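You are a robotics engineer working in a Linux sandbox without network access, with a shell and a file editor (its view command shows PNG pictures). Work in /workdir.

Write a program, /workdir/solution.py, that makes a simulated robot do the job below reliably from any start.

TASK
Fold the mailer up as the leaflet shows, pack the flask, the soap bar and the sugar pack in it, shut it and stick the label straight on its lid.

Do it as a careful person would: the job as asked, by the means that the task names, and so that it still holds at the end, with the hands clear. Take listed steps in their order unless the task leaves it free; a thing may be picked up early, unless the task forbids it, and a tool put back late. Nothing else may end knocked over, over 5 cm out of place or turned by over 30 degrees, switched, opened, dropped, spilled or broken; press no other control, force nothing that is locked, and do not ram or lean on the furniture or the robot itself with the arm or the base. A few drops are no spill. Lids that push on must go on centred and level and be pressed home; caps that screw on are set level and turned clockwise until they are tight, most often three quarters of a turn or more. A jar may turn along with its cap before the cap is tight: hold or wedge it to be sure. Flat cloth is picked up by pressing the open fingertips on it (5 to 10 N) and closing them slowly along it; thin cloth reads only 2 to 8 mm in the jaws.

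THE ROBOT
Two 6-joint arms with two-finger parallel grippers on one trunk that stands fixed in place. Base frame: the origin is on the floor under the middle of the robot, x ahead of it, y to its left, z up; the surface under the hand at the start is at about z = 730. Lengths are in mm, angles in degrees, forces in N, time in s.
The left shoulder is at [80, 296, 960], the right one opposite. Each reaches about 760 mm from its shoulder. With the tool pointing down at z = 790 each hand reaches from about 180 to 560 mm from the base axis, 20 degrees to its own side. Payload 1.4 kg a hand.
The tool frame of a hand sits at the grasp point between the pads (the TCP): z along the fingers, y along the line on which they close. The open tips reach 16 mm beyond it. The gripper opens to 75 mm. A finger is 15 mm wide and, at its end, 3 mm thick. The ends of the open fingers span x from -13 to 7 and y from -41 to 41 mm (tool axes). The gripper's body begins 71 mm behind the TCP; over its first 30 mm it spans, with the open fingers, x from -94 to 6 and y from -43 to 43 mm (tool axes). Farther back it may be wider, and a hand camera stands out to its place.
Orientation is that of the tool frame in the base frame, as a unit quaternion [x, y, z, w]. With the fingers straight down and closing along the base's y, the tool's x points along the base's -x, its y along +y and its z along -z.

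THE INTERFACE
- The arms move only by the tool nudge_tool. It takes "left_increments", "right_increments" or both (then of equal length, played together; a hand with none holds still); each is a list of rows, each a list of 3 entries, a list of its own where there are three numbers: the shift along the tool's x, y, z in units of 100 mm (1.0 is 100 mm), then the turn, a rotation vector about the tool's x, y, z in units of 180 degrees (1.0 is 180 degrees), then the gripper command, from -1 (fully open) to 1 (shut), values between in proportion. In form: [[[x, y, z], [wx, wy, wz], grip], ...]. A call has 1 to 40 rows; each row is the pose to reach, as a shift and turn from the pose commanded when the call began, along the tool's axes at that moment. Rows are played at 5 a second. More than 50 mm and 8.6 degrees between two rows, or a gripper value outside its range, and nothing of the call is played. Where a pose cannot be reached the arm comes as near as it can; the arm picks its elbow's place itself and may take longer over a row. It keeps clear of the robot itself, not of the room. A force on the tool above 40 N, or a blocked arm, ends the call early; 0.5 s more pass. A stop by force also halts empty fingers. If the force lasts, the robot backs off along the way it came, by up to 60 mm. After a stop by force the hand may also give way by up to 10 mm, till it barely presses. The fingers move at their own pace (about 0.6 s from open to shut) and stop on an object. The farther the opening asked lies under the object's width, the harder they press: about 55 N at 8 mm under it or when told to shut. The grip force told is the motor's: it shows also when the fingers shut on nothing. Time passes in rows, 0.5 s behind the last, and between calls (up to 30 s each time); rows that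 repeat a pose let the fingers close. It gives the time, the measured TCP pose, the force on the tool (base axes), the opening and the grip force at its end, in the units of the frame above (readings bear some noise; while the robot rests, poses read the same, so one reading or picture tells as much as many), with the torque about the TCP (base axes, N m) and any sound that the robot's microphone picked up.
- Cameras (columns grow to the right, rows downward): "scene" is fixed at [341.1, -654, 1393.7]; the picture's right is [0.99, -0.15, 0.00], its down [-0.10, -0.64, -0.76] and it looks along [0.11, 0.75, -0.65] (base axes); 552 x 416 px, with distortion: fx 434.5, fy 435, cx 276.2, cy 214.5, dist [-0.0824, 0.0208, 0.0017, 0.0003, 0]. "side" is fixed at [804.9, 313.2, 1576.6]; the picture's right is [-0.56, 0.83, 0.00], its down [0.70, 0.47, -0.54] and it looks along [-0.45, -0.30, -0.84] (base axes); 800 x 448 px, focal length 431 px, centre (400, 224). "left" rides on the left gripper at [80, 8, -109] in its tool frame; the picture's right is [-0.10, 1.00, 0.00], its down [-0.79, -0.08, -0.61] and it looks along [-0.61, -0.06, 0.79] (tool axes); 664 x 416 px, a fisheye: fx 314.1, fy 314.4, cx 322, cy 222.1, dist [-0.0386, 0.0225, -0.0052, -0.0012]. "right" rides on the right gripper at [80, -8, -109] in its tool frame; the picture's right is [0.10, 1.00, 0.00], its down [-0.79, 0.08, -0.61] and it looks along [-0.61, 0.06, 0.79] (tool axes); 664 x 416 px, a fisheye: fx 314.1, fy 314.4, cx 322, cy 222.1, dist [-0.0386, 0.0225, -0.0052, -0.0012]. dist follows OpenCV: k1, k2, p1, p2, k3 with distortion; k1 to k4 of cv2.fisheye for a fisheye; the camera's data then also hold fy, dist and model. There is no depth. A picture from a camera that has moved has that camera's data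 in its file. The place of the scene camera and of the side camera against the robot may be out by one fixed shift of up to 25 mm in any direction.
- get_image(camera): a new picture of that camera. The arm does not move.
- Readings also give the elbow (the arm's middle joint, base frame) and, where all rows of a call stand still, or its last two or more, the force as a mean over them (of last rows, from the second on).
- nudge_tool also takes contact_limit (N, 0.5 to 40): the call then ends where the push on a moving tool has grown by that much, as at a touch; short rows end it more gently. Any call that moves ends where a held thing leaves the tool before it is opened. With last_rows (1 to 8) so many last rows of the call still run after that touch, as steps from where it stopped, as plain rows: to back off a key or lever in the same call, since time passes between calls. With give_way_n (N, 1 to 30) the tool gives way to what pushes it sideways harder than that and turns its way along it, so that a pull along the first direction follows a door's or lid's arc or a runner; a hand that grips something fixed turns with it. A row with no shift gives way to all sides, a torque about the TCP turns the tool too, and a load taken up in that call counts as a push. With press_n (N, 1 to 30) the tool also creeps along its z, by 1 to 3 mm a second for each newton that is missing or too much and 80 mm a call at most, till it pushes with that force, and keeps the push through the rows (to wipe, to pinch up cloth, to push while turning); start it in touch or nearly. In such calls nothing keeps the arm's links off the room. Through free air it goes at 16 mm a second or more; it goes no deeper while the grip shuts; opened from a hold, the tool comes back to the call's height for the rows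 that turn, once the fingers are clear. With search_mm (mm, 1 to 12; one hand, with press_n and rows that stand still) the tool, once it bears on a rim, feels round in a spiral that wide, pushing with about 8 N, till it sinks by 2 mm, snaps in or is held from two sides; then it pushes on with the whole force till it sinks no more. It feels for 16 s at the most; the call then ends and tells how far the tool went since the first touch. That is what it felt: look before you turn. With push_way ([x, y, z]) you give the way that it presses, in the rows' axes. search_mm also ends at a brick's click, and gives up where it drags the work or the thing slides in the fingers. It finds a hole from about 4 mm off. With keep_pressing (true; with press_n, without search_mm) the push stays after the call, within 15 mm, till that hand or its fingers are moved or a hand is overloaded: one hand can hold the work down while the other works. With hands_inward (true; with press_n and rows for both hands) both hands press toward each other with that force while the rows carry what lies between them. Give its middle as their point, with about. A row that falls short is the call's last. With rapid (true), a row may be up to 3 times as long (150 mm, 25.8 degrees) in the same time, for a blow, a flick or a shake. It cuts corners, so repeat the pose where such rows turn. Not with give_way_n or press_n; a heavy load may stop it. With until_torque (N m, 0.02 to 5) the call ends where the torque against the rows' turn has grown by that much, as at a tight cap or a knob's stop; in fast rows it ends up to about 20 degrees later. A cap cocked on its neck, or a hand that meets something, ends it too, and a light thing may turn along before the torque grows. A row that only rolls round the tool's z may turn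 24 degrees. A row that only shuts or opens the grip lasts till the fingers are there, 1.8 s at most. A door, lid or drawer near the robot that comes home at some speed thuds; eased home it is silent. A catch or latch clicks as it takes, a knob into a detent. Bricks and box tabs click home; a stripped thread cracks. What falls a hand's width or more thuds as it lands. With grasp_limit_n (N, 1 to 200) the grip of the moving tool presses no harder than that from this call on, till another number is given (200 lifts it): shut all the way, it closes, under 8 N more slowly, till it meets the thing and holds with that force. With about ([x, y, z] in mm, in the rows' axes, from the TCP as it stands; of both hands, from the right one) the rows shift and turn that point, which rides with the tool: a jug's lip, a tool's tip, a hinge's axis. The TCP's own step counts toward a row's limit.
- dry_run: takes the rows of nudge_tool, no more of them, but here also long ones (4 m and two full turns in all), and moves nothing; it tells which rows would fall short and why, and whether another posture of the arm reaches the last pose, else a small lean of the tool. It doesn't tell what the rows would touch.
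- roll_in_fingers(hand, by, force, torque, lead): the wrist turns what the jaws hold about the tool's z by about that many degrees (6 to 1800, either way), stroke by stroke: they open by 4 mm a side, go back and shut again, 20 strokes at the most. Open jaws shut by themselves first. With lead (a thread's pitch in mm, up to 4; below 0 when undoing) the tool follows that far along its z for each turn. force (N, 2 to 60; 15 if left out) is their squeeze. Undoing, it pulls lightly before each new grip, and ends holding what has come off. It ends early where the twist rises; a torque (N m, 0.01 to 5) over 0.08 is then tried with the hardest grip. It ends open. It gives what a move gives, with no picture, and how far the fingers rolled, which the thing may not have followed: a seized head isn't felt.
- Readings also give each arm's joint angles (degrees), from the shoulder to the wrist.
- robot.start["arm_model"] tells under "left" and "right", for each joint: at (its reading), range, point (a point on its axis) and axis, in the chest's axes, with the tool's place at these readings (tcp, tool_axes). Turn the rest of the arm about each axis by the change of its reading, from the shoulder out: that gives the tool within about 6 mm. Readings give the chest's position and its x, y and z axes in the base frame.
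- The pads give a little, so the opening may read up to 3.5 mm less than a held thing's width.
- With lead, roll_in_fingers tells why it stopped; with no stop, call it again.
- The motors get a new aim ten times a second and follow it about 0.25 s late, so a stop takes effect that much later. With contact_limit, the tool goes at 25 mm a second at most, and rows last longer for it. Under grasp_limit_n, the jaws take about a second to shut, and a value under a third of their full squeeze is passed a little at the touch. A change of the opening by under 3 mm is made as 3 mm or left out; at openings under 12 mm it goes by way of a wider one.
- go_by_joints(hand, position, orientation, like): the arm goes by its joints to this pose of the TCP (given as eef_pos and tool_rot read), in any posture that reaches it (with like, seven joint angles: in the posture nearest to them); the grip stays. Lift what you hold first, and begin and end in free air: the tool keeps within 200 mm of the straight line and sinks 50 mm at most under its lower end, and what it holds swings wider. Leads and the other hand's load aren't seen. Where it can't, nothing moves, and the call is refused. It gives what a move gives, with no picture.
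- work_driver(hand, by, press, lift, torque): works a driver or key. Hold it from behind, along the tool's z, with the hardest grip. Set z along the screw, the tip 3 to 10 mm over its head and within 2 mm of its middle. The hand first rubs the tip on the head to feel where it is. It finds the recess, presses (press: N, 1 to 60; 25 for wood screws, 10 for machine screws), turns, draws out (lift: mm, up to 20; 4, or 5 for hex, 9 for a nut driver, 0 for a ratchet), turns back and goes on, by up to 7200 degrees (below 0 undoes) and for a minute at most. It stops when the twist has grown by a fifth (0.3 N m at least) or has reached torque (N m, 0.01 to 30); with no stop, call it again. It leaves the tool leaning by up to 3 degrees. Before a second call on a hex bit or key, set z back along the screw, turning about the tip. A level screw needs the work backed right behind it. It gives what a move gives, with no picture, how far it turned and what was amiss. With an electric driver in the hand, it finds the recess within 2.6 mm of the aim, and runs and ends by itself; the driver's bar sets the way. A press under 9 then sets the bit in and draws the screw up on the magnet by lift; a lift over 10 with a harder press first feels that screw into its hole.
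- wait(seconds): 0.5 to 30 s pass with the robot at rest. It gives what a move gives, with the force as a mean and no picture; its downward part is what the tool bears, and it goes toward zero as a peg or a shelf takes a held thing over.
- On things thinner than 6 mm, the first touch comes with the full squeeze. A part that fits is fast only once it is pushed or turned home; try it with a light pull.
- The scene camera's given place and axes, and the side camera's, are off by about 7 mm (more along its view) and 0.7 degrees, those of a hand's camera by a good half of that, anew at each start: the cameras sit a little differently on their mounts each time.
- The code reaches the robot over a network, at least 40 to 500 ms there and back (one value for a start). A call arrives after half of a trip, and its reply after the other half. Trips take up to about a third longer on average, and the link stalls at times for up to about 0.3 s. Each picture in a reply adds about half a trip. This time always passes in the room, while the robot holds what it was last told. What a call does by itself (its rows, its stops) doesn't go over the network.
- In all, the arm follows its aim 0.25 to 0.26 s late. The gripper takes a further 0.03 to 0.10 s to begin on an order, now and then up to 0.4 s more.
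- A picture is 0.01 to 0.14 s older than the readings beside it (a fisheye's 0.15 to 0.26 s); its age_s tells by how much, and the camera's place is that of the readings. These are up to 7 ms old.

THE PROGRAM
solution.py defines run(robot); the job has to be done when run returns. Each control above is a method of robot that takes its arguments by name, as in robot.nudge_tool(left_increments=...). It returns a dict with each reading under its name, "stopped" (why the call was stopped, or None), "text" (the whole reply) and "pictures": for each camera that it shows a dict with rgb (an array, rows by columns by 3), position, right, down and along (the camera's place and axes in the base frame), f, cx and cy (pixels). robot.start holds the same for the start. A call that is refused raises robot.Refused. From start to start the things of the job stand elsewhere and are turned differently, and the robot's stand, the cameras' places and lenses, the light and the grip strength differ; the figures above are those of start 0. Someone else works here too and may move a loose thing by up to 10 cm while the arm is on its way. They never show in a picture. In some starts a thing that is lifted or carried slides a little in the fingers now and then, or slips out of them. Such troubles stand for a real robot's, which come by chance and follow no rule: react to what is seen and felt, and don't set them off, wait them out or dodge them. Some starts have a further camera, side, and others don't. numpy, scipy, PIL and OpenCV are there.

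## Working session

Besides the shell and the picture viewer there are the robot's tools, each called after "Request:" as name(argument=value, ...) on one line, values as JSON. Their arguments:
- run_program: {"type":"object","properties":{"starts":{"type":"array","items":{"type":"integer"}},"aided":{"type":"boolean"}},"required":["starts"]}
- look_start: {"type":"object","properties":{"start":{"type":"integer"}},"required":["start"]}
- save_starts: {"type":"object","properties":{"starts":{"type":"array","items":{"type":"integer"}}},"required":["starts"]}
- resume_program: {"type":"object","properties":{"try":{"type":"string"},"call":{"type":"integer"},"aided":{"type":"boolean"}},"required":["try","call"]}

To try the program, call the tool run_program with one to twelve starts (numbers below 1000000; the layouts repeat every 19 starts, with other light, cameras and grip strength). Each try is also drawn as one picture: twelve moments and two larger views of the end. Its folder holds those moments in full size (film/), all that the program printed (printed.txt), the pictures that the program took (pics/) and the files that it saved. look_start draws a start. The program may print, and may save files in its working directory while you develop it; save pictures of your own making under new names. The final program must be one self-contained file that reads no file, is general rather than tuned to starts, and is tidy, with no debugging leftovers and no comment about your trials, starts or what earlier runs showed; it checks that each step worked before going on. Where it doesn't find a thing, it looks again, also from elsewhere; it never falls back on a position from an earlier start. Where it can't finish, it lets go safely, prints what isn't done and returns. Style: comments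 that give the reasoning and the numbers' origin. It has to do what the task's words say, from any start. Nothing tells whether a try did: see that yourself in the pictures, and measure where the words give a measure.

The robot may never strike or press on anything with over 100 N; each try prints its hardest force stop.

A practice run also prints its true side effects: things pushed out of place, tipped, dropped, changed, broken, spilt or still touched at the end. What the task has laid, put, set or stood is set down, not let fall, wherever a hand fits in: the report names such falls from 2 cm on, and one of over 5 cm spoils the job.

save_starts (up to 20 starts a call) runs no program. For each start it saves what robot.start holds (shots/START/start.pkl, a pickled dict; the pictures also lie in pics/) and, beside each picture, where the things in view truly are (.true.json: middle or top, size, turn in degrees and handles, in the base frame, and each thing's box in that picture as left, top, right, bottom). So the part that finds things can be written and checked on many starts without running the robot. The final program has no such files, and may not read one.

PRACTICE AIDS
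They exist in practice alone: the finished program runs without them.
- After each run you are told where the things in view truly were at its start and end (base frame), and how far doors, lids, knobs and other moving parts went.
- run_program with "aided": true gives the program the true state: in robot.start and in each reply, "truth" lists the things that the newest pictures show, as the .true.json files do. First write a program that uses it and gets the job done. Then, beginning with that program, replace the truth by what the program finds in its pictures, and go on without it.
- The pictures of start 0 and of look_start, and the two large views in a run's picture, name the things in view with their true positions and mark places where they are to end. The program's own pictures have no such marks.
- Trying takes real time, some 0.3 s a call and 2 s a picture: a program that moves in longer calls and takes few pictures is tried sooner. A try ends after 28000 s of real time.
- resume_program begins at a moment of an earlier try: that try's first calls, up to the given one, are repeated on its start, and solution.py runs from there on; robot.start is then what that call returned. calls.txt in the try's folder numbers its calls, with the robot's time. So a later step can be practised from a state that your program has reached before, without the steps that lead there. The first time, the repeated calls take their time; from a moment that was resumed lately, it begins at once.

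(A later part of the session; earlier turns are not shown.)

View /workdir/v/a.png

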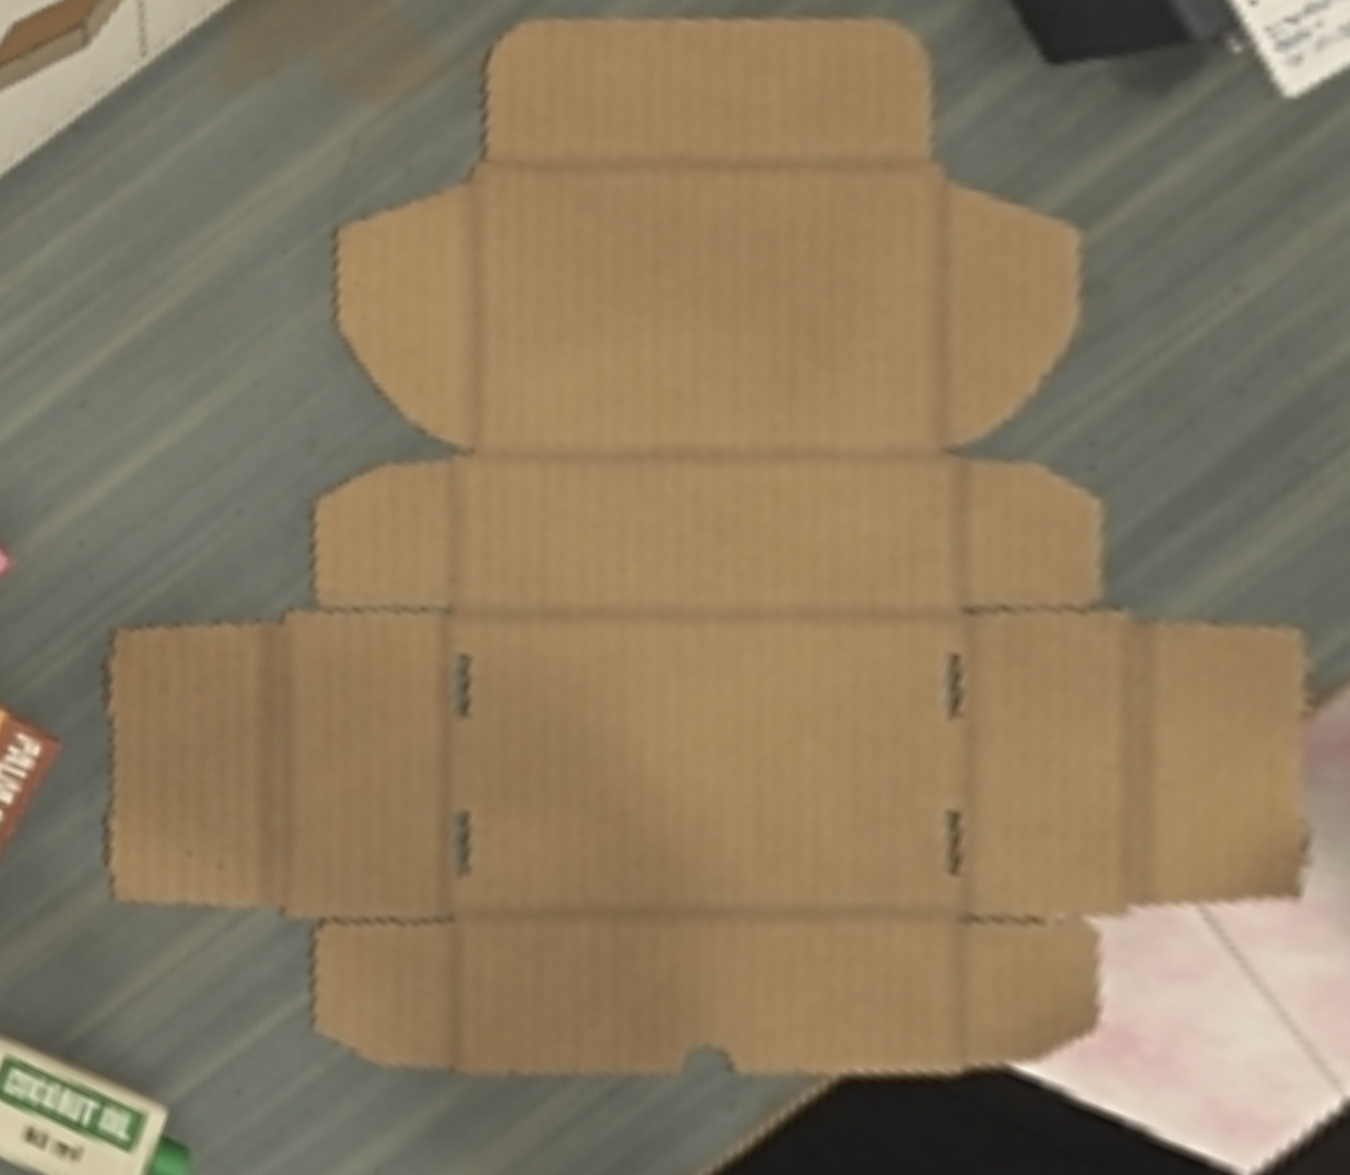

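View /workdir/v/b.png

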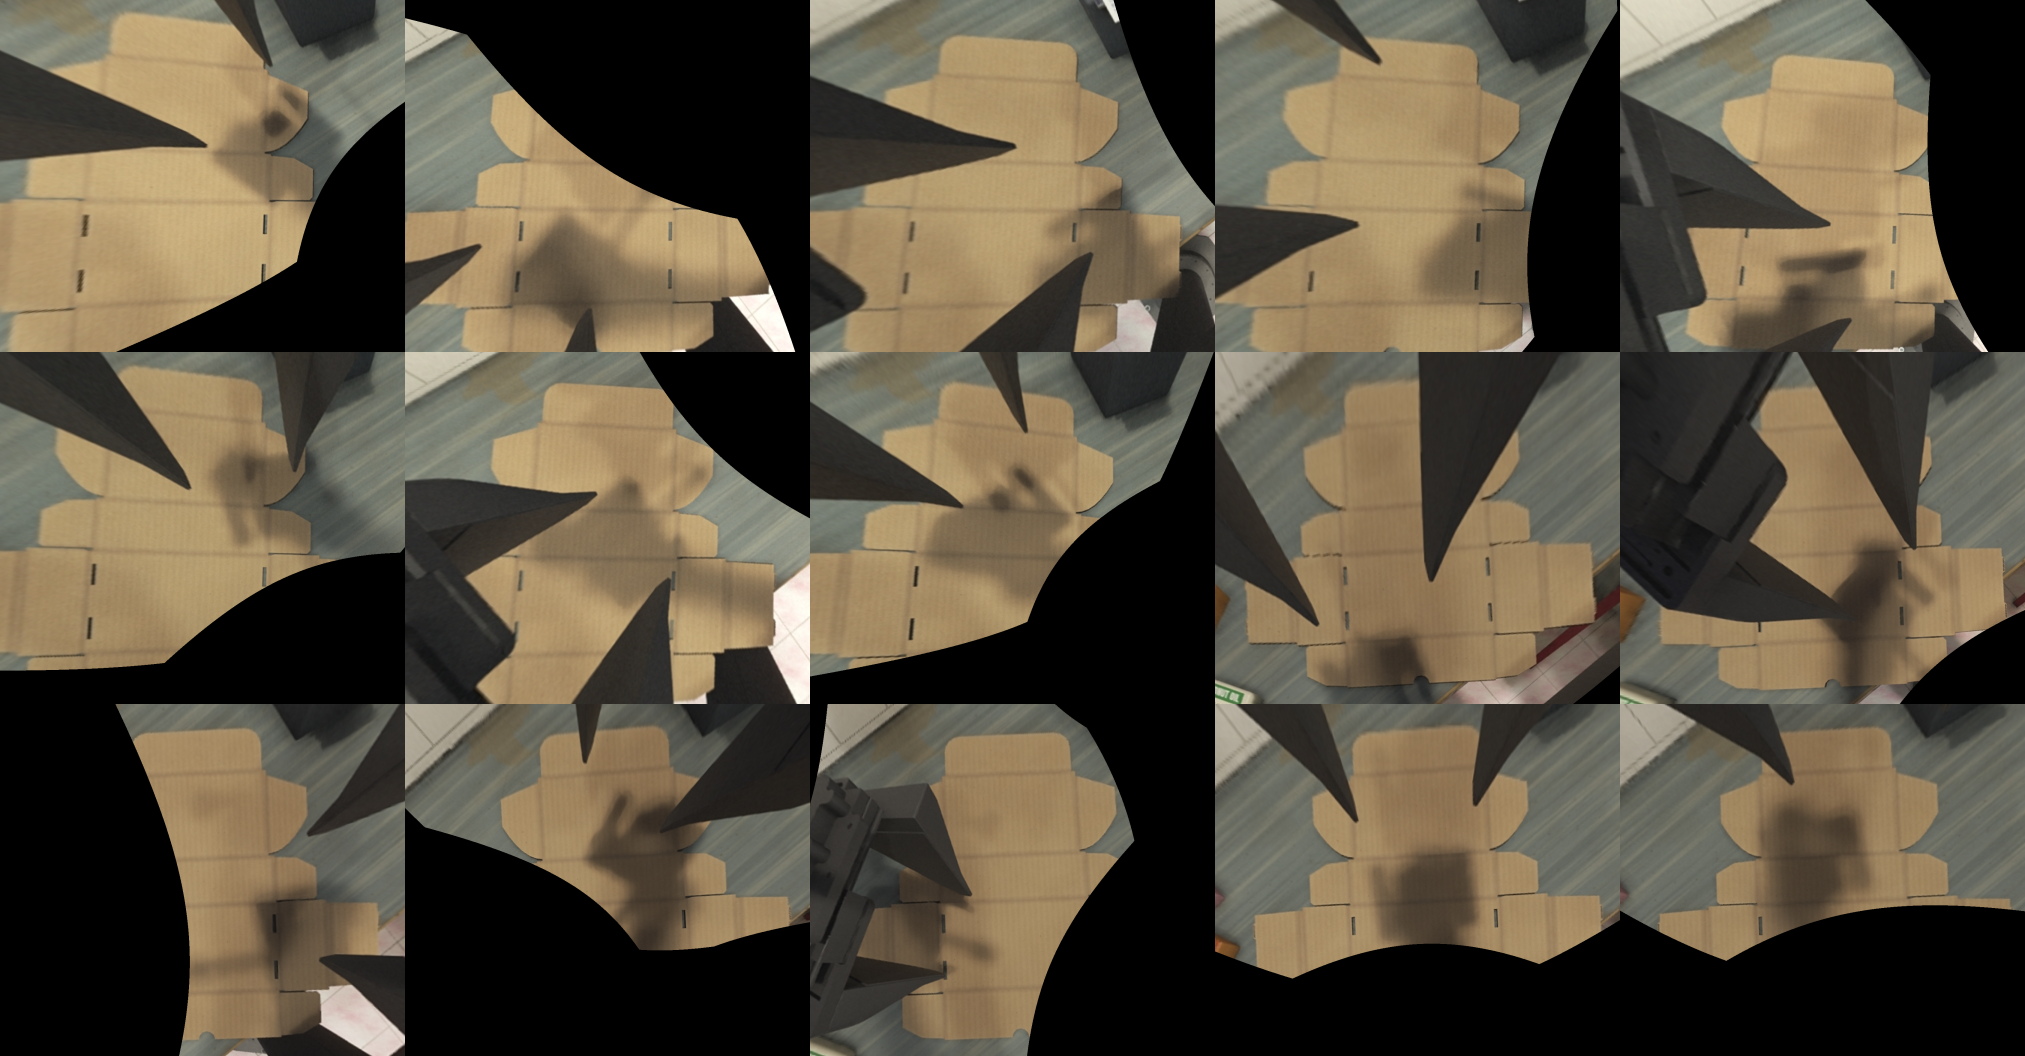

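```bash
cd /workdir; cat > tools/bundle.py <<'E'
import sys; sys.path.insert(0,'/workdir/tools')
from lib import *
from scipy.ndimage import map_coordinates, gaussian_filter1d
half=[(9.5,-123),(100,-123),(130,-119),(156,-105),(156,-62),None,(157,-60.5),(167,-60.5),None,(168,-57),(237.5,-54),(237.5,54),(168,57),None,(167,60.5),(157,60.5),None,(156,62),(156,105),(130,119),(104,122),None,(104,128),(125,143),(140,161),(148,178),(148,213),(94,233),None,(89,240),(89,282),None,(74,297),(0,297),None,
 (95.5,19),(95.5,44),(100.5,44),(100.5,19),(95.5,19),None,(95.5,-44),(95.5,-19),(100.5,-19),(100.5,-44),(95.5,-44)]
def samples(half,step=3):
    P=[];N=[];I=[]
    for k,(a,b) in enumerate(zip(half,half[1:])):
        if a is None or b is None: continue
        a=np.array(a,float);b=np.array(b,float);l=np.linalg.norm(b-a);n=max(int((l-3)/step),1)
        for s in (np.linspace(2,l-2,n) if n>1 else [l/2]):
            p=a+(b-a)*s/l; nn=np.array([b[1]-a[1],a[0]-b[0]])/l
            for sg in (1,-1):
                P.append([sg*p[0],p[1],3]);N.append([sg*nn[0],nn[1],0]);I.append((k,s/l))
    return np.array(P),np.array(N),np.array(I)
def cardness(rgb):
    f=rgb.astype(np.float32)
    return f[...,0]-f[...,2]*1.1, (f[...,0]-f[...,2])/(f[...,0]+f[...,2]+20)
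def measure(pic,C,P,N,rng):
    uv,ok=pic.project(P,C); t=np.cross(N,[0,0,1.]); u2,_=pic.project(P+t,C); u3,_=pic.project(P+N,C)
    d=u2-uv; n=np.c_[d[:,1],-d[:,0]]; n/=np.linalg.norm(n,axis=1)[:,None]; n*=np.sign(((u3-uv)*n).sum(1))[:,None]
    s=np.arange(-rng-3,rng+3.1,.5); G=uv[:,None]+n[:,None]*s[None,:,None]
    D,Rr=pic.card
    v=map_coordinates(D,[G[...,1],G[...,0]],order=1,mode='nearest'); r=map_coordinates(Rr,[G[...,1],G[...,0]],order=1,mode='nearest')
    lum=map_coordinates(pic.rgb[...,1].astype(np.float32),[G[...,1],G[...,0]],order=1,mode='nearest')
    g=-gaussian_filter1d(v,1.5,axis=1,order=1)*2
    good=(np.roll(r,5,1)>0.2)&(np.roll(r,-4,1)<0.17)&(np.abs(s)<=rng)
    if rng>4: good&=np.roll(lum,-6,1)>62
    sc=np.where(good,g,0)*np.exp(-.5*(s/rng)**2); k=np.clip(sc.argmax(1),1,len(s)-2); i=np.arange(len(k))
    a,b,c=g[i,k-1],g[i,k],g[i,k+1]
    off=s[k]+.5*np.clip(.5*(a-c)/np.minimum(a-2*b+c,-1e-6),-1,1)
    ok&=(sc[i,k]>3)
    return uv+n*off[:,None],n,ok
def delta(x): return pose(x[:3],from_rotvec(x[3:]/200))
def fit(pic,C,P,N):
    pic.card=cardness(pic.rgb)
    for rng in (40,30,20,12,8,5,3,2,2):
        q,n,ok=measure(pic,C,P,N,rng); C0=C
        f=lambda x:np.r_[((pic.project(P[ok],C0@delta(x))[0]-q[ok])*n[ok]).sum(1),x*rng*.02]
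        r=least_squares(f,np.zeros(6),loss='cauchy',f_scale=rng/6); C=C@delta(r.x)
    e=r.fun[:-6]
    return C,ok.sum(),np.median(np.abs(e)),(q,n,ok)
if __name__=='__main__':
    L=log(4); M=pose([371,35,730],rot('z',-127.3))
    P,N,I=samples(half); out=[]; last=L[0][2]
    for i,(n,k,r,x) in enumerate(L):
        if n=='nudge_tool': last=r
        if n!='get_image' or k['camera'] not in HANDS: continue
        pic=Picture(r['pictures'][k['camera']]); C0=inv(M)@pic.given
        C,cnt,e,_=fit(pic,C0,P,N); out.append((i,k['camera'],C,cnt,e))
        print(i,k['camera'],cnt,round(e,2),np.round(gap(C,C0),1),end=' | ')
    pickle.dump(out,open('v/poses.pkl','wb'))
    X,Y=np.meshgrid(np.arange(0,250,0.25),np.arange(305,-130,-0.25)); G=np.stack([X,Y,X*0+3],-1)
    acc=np.zeros(X.shape+(3,));W=np.zeros(X.shape)
    for i,c,C,cnt,e in out:
        if cnt<110 or e>.45: continue
        pic=Picture(L[i][2]['pictures'][c],C)
        for sg in (1,-1):
            g=G*[sg,1,1]; im,ok=pic.sample(g); d=np.linalg.norm(g-C[:3,3],axis=-1)
            w=ok*(200/d)**6*((C[2,3]/d)**3)*(cv2.erode(cv2.blur(im[...,1],(25,25)),np.ones((15,15)))>70); acc+=im*w[...,None];W+=w
    save((acc/(W[...,None]+1e-9)).astype(np.uint8))
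E
python3 tools/bundle.py
```

```text
3 right 258 0.17 [6.4 4.8] | 5 right 324 0.17 [10.2  5.1] | 7 right 325 0.28 [15.1  5.7] | 9 right 296 0.25 [10.8  6.1] | 11 right 308 0.29 [15.8  5.7] | 13 right 338 0.22 [12.9  5.6] | 15 right 343 0.2 [12.3  5.8] | 17 right 270 0.18 [9.3 5.9] | 19 right 333 0.24 [5.2 5.6] | 21 right 343 0.17 [8.  5.5] | 23 right 340 0.21 [8.7 5.7] | 25 right 364 0.2 [8.9 4.9] | 27 right 265 0.24 [11.6  5.7] | 29 right 437 0.3 [12.6  5.3] | 31 right 249 0.27 [7.1 5.2] | 33 right 261 0.23 [4.6 5.3] | 35 right 208 0.18 [11.9  5.5] | 37 right 297 0.25 [10.5  6. ] | 39 right 352 0.26 [16.3  5.3] | 41 right 357 0.19 [8.8 5.4] | 43 right 253 0.22 [8.7 5.4] | 45 right 266 0.28 [7.2 5.5] | 49 left 295 0.25 [11.   2.9] | 51 left 390 0.24 [8.8 3.2] | 53 left 427 0.31 [9.5 3.1] | 55 left 349 0.23 [10.   3.3] | 57 left 282 0.24 [9.8 2.6] | 59 left 279 0.26 [10.4  3.1] | 61 left 368 0.21 [10.2  2.8] | 63 left 228 0.17 [10.9  3. ] | 65 left 224 0.18 [11.2  2.7] | 67 left 311 0.19 [10.7  2.8] | 69 left 277 0.18 [9.6 2.9] | 71 left 209 0.19 [8.1 3.4] | 73 left 267 0.18 [9.9 2.8] | 75 left 264 0.17 [10.5  3.4] | 77 left 215 0.19 [9.1 3.4] | 79 left 348 0.17 [10.9  3. ] | 81 left 415 0.27 [10.7  3.1] | 83 left 315 0.21 [10.4  3.1] | 85 left 209 0.2 [11.   2.4] | 87 left 411 0.24 [8.2 3.3] | 89 left 282 0.21 [11.3  2.9] | 91 left 353 0.26 [9.  2.9] | 99 right 380 0.22 [14.1  5.2] | 102 right 391 0.22 [14.2  5.2] | 105 right 390 0.22 [14.1  5.2] | 108 right 388 0.2 [14.2  5.2] | 111 right 373 0.21 [14.1  5.2] | 114 right 367 0.21 [14.1  5.2] | 116 right 410 0.22 [14.2  5.2] | 117 left 359 0.17 [9.7 2.6] | 119 right 393 0.19 [14.1  5.2] | 
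```

View /workdir/v/a.png

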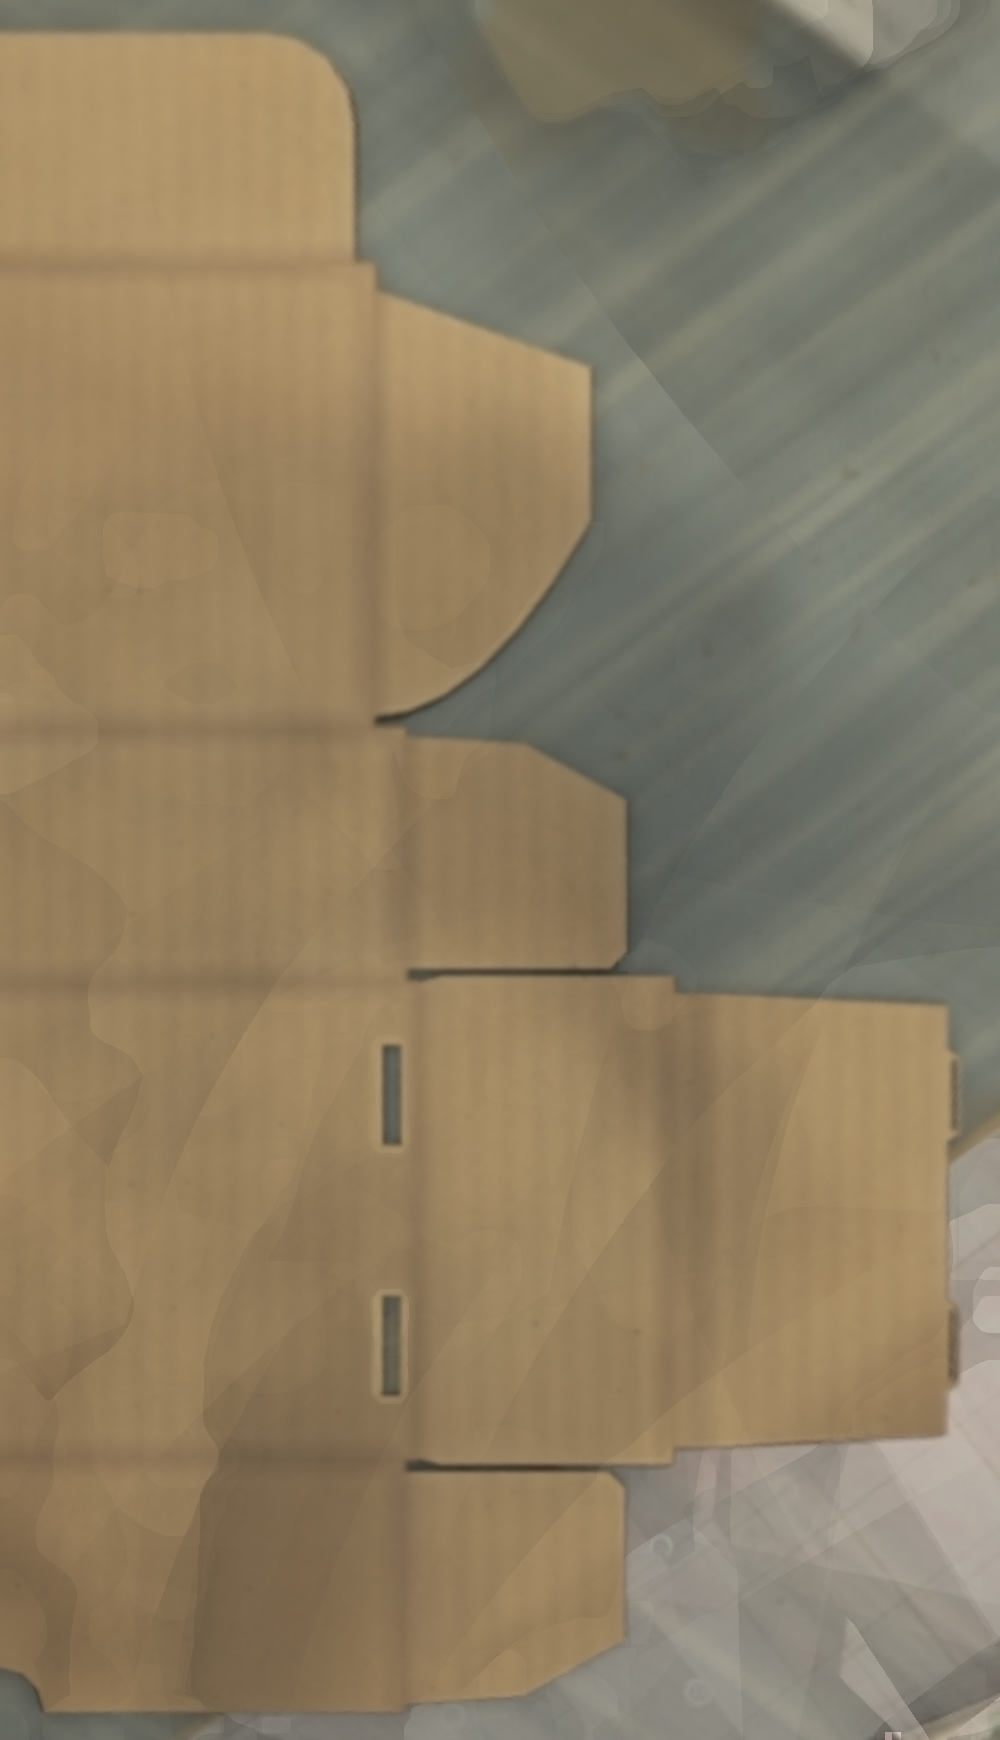

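```bash
cd /workdir; python3 - <<'E'
import sys; sys.path.insert(0,'/workdir/tools')
from lib import *
from collections import defaultdict
D=defaultdict(list)
for s in range(19):
    th={}
    for f in glob.glob(f'shots/{s}/pics/*.true.json'):
        for t in json.load(open(f))['things']: th[t['name']]=t
    m=th['mailer']; c=np.array(m['centre']); yaw=m['yaw']
    # refine yaw from panels centred on an axis
    num=[]
    for n,t in th.items():
        d=rot('z',-yaw)@(np.array(t.get('pivot',c))-c)
        if 'pivot' in t and any(k in n for k in('wall top','inner','outer')): num.append((np.arctan(d[1]/d[0]),d[0]**2))
        if n in('mailer lid','mailer tuck flap'): num.append((-np.arctan(d[0]/d[1]),d[1]**2))
    num=np.array(num); yaw+=np.degrees(np.average(num[:,0],weights=num[:,1]))
    for n,t in th.items():
        if 'pivot' in t:
            sg=np.array([-1,1,1]) if 'left' in n else 1
            D[n.replace('left ','').replace('right ','')].append(np.r_[(rot('z',-yaw)@(np.array(t['pivot'])-c))*sg+[0,0,c[2]-730],(rot('z',-yaw)@(np.array(t['centre'])-c))*sg])
for n,v in D.items(): print(n,len(v),np.mean(v,0),np.std(v,0).max().round(2))
E
cat > tools/cal1.py <<'E'
import sys; sys.path.insert(0,'/workdir/tools')
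from lib import *
L=log(4); out=pickle.load(open('v/poses.pkl','rb')); st=L[0][2]
obs=[]
for i,h,C,cnt,e in out:
    if i>100: continue
    j=max(k for k in range(i) if L[k][0]=='nudge_tool'); r=L[j][2]
    T=pose(r[h+'_eef_pos'],Rotation.from_quat(r[h+'_tool_rot']).as_matrix())
    pic=Picture(L[i][2]['pictures'][h]); obs.append((h,r,T,pic.given,C,L[j][3][h]))
K={h:Kin(st,h) for h in HANDS}
data=[]
for h in HANDS:
    E=[inv(T)@G for hh,r,T,G,C,c in obs if hh==h]
    E0=pose(np.mean([e[:3,3] for e in E],0),Rotation.from_matrix([e[:3,:3] for e in E]).mean().as_matrix())
    print(h,E0[:3].T, np.max([gap(e,E0) for e in E],0))
    for hh,r,T,G,C,c in obs:
        if hh!=h: continue
        q0=np.array(r[h+'_joint angles'])[Kin.USED]
        q,_=K[h].ik(G@inv(E0),q0); qc,_=K[h].ik(c,q0)
        F,p,a=K[h].chain(q)
        # gravity torque from lumped masses
        ms=[(1,(p[1]+p[2])/2,1.2),(2,(p[2]+p[3])/2,1.0),(3,p[4],.45),(4,p[5],.4),(5,apply(F,[-38,0,-100]),.75)]
        tau=np.array([sum(m*9.81e-3*np.cross(x-p[j],[0,0,-1])@a[j] for k,x,m in ms if k>=j) for j in range(6)])
        data.append((h,q,qc-q,tau,E0,C))
pickle.dump(data,open('v/caldata.pkl','wb'))
def delta(x): return pose(x[:3],from_rotvec(np.radians(x[3:])))
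def res(x,use):
    M=pose([371+x[0],35+x[1],730+x[2]],rot('z',-127.3+x[3])); R=[]
    for h,q,lag,tau,E0,C in data:
        y=x[5:].reshape(2,-1)[HANDS.index(h)]
        dq=y[:6]+use[0]*y[12:18]*tau+use[1]*y[18:24]*np.tanh(tau/0.05)+use[2]*y[24:30]*np.tanh(lag/.3)
        T=K[h].fk(q+dq); Cc=C.copy(); Cc[:3,3]*=1+x[4]/100
        Tt=M@Cc@inv(E0@delta(y[6:12]))
        R.append(np.r_[Tt[:3,3]-T[:3,3],np.degrees(rotvec(Tt[:3,:3]@T[:3,:3].T))*3])
    pr=np.r_[x[:4]/[.5,.5,.1,.4],x[4]/3,(x[5:].reshape(2,-1)/np.r_[[3]*6,[4]*3,[.5]*3,[1]*6,[1]*12]).ravel()]
    return np.r_[np.ravel(R),pr*.5]
for use in ((0,0,0),(1,0,0),(1,1,0),(1,0,1),(1,1,1)):
    r=least_squares(res,np.zeros(65),args=(use,)); e=r.fun[:len(data)*6].reshape(-1,6)
    print(use,'rms',e.std(0),'max',np.abs(e).max(0),r.x[:5])
    if sum(use)>=3 or use==(1,0,0): print(r.x[5:].reshape(10,6))
print(np.array([d[3] for d in data]).min(0),np.array([d[3] for d in data]).max(0))
E
python3 tools/cal1.py
```

```text
mailer outer wall 34 [103.3   -0.01   1.06 135.08   0.02   0.  ] 0.43
mailer wall top 34 [166.33   0.07   1.06 169.92   0.04   0.  ] 0.44
mailer front ear 27 [ 99.83 -91.24   1.07 126.22 -89.13   0.  ] 0.43
mailer inner wall 28 [173.12   0.04   1.04 204.1    0.03   0.07] 0.42
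mailer back ear 27 [ 99.94  91.28   1.04 126.06  89.24   0.  ] 0.44
mailer front wall 17 [  0.06 -58.88   1.     0.15 -90.19   0.  ] 0.48
mailer back wall 15 [ 0.09 59.09  1.07  0.17 90.64  0.  ] 0.39
mailer lid wing 5 [ 92.07 178.15   1.   115.43 180.46   0.  ] 0.38
mailer lid 3 [  0.29 121.98   1.     0.02 179.71   0.  ] 0.25
left [[  -0.1     1.     -0.  ]
 [  -0.79   -0.08   -0.61]
 [  -0.61   -0.06    0.79]
 [  80.76    8.82 -109.38]] [0.68 0.23]
right [[   0.1     1.      0.  ]
 [  -0.79    0.08   -0.61]
 [  -0.61    0.06    0.79]
 [  81.25   -8.06 -109.68]] [0.47 0.21]
(0, 0, 0) rms [1.23 1.19 1.16 0.88 0.8  0.8 ] max [3.05 3.14 2.99 1.99 2.05 2.1 ] [-4.56 -4.29  0.03 -0.76  0.1 ]
(1, 0, 0) rms [1.11 1.21 1.07 0.78 0.59 0.78] max [3.29 3.59 2.48 1.7  1.65 2.03] [-4.11 -3.6  -0.03 -0.7   0.09]
[[ 0.9  -0.33  1.14 -0.77  0.35 -2.77]
 [ 3.09  4.15 -3.7  -0.18 -0.29 -0.26]
 [ 0.    0.02 -0.14  0.54  1.38  0.11]
 [ 0.   -0.    0.   -0.    0.    0.  ]
 [-0.   -0.    0.   -0.    0.    0.  ]
 [ 0.3   1.06 -0.26  2.59  4.31 -0.33]
 [ 0.96  3.33 -0.    0.51  0.07 -0.02]
 [ 0.   -0.04 -0.14  1.01  0.4   0.11]
 [ 0.    0.    0.    0.    0.    0.  ]
 [ 0.    0.    0.    0.    0.    0.  ]]
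(1, 1, 0) rms [1.12 1.19 1.06 0.78 0.58 0.78] max [3.38 3.6  2.49 1.84 1.61 2.05] [-4.01 -3.56 -0.03 -0.71  0.1 ]
(1, 0, 1) rms [0.82 0.67 0.92 0.78 0.48 0.46] max [2.4  2.03 2.31 1.44 1.07 1.07] [-3.05 -3.74 -0.01 -0.7   0.01]
(1, 1, 1) rms [0.83 0.64 0.92 0.78 0.47 0.44] max [2.41 1.99 2.26 1.61 0.98 1.14] [-2.91 -3.67 -0.01 -0.71  0.02]
[[ 0.77 -0.06  0.53 -0.66  0.29 -2.94]
 [ 2.87  4.23 -3.67 -0.19 -0.25 -0.22]
 [-0.    0.02 -0.09  0.27  0.07  0.  ]
 [ 0.   -0.01  0.06  0.12  0.14  0.03]
 [-0.21 -0.04 -0.03 -0.08 -0.05 -0.16]
 [ 0.21  1.19 -1.05  2.69  4.31 -0.42]
 [ 0.86  4.09 -0.6   0.43  0.02 -0.  ]
 [ 0.   -0.04 -0.    0.69  1.57 -0.03]
 [-0.    0.13 -0.12 -0.04 -0.13 -0.45]
 [-0.3  -0.11  0.03 -0.12 -0.11 -0.13]]
[ 0.    5.86  4.62 -0.33 -0.24 -0.01] [ 0.   12.46  5.81  0.84  0.21  0.02]
```

```bash
cd /workdir; cat > tools/cal2.py <<'E'
import sys; sys.path.insert(0,'/workdir/tools')
from lib import *
L=log(4); st=L[0][2]; K={h:Kin(st,h) for h in HANDS}
data=pickle.load(open('v/caldata.pkl','rb'))
def delta(x): return pose(x[:3],from_rotvec(np.radians(x[3:])))
M=pose([371,35,730],rot('z',-127.1))
groups={'off':(6,3),'camt':(3,4),'camr':(3,.5),'sag':(6,1),'bl':(6,.5),'lag':(6,.5),'base':(3,4),'baser':(2,.5),'len':(4,2),'gain':(6,2),'play':(6,.5)}
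def model(h,q,lag,tau,E0,y):
    k=K[h]
    dq=y['off']+y['sag']*tau+y['bl']*np.tanh(lag/.2)+y['lag']*lag+y['gain']*np.radians(q-k.at)+y['play']*np.tanh(tau/.03)
    T,p,a=k.chain(q+dq)
    T=T.copy()
    for i in range(3): T[:3,3]+=y['len'][i]*unit(p[i+2]-p[i+1])
    T[:3,3]+=y['len'][3]*a[1]
    B=pose(p[0])@delta(np.r_[y['base'],y['baser'],0])@pose(-p[0])
    return B@T,E0@delta(np.r_[y['camt'],y['camr']])
def run(names,show=False):
  for h in HANDS:
    D=[d for d in data if d[0]==h]
    def unpack(x):
        y={n:np.zeros(g[0]) for n,g in groups.items()};i=0
        for n in names: y[n]=x[i:i+groups[n][0]]*groups[n][1]; i+=groups[n][0]
        return y
    def res(x):
        y=unpack(x);R=[]
        for _,q,lag,tau,E0,C in D:
            T,E=model(h,q,lag,tau,E0,y); Tt=M@C@inv(E)
            R.append(np.r_[Tt[:3,3]-T[:3,3],np.degrees(rotvec(Tt[:3,:3]@T[:3,:3].T))*3])
        return np.r_[np.ravel(R),x*.4]
    r=least_squares(res,np.zeros(sum(groups[n][0] for n in names))); e=r.fun[:len(D)*6].reshape(-1,6)
    print(names[3:],h,'rms',e.std(0),'cost %.0f'%r.cost)
    if show: print({n:v for n,v in unpack(r.x).items() if n in names})
b=['off','camt','camr']
for ex in ([],['sag'],['sag','bl'],['sag','lag'],['sag','bl','base'],['sag','bl','len'],['sag','bl','gain'],['sag','bl','baser']): run(b+ex)
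run(b+['sag','bl','base','baser','len','gain','play'],True)
E
python3 tools/cal2.py
```

```text
[] left rms [0.89 1.   1.05 0.66 0.68 0.7 ] cost 49
[] right rms [1.85 2.69 1.82 1.17 0.98 0.89] cost 210
['sag'] left rms [0.87 0.96 1.   0.66 0.5  0.66] cost 43
['sag'] right rms [1.47 2.66 1.34 1.17 0.7  0.87] cost 164
['sag', 'bl'] left rms [0.6  0.58 0.96 0.71 0.47 0.36] cost 29
['sag', 'bl'] right rms [1.09 2.04 1.01 1.11 0.75 0.64] cost 104
['sag', 'lag'] left rms [0.53 0.59 0.98 0.71 0.43 0.35] cost 29
['sag', 'lag'] right rms [1.1  2.2  1.09 1.09 0.69 0.61] cost 113
['sag', 'bl', 'base'] left rms [0.6  0.56 0.96 0.65 0.42 0.36] cost 27
['sag', 'bl', 'base'] right rms [0.7  0.49 0.86 0.81 0.47 0.53] cost 32
['sag', 'bl', 'len'] left rms [0.44 0.59 0.98 0.65 0.41 0.36] cost 26
['sag', 'bl', 'len'] right rms [0.69 1.8  0.91 0.82 0.46 0.57] cost 69
['sag', 'bl', 'gain'] left rms [0.52 0.6  0.95 0.69 0.45 0.35] cost 27
['sag', 'bl', 'gain'] right rms [0.88 1.14 0.98 1.06 0.67 0.89] cost 64
['sag', 'bl', 'baser'] left rms [0.44 0.63 0.34 0.41 0.38 0.3 ] cost 13
['sag', 'bl', 'baser'] right rms [1.13 1.95 0.69 0.96 0.81 0.44] cost 91
['sag', 'bl', 'base', 'baser', 'len', 'gain', 'play'] left rms [0.35 0.43 0.3  0.31 0.28 0.23] cost 8
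{'off': array([-0.46, -0.15,  0.84, -0.21, -0.31, -3.08]), 'camt': array([ 3.3 ,  4.3 , -4.13]), 'camr': array([-0.26, -0.25, -0.23]), 'sag': array([ 0.  ,  0.11, -0.19,  0.6 ,  0.22,  0.01]), 'bl': array([-0.18, -0.05, -0.02, -0.09, -0.09, -0.1 ]), 'base': array([-0.7 , -1.65, -1.91]), 'baser': array([ 0.05, -0.97]), 'len': array([ 0.29, -1.13,  0.74, -1.25]), 'gain': array([ 0.21, -0.17,  0.45,  0.6 , -0.14, -0.13]), 'play': array([-0.  , -0.  ,  0.02,  0.12,  0.08,  0.08])}
['sag', 'bl', 'base', 'baser', 'len', 'gain', 'play'] right rms [0.59 0.38 0.32 0.34 0.43 0.29] cost 13
{'off': array([ 1.01,  1.17, -1.25,  3.07,  3.55, -0.45]), 'camt': array([0.76, 2.96, 0.03]), 'camr': array([ 0.21, -0.02, -0.06]), 'sag': array([-0.  , -0.05,  0.18,  0.68, -0.28, -0.  ]), 'bl': array([-0.21, -0.1 , -0.01, -0.08, -0.13, -0.15]), 'base': array([10.35,  1.94, -0.79]), 'baser': array([ 0.05, -1.3 ]), 'len': array([-0.24,  1.06,  1.47, -1.22]), 'gain': array([ 0.08,  1.01,  0.45,  0.02, -0.9 , -0.02]), 'play': array([-0.  ,  0.03, -0.03, -0.03, -0.01,  0.05])}
```

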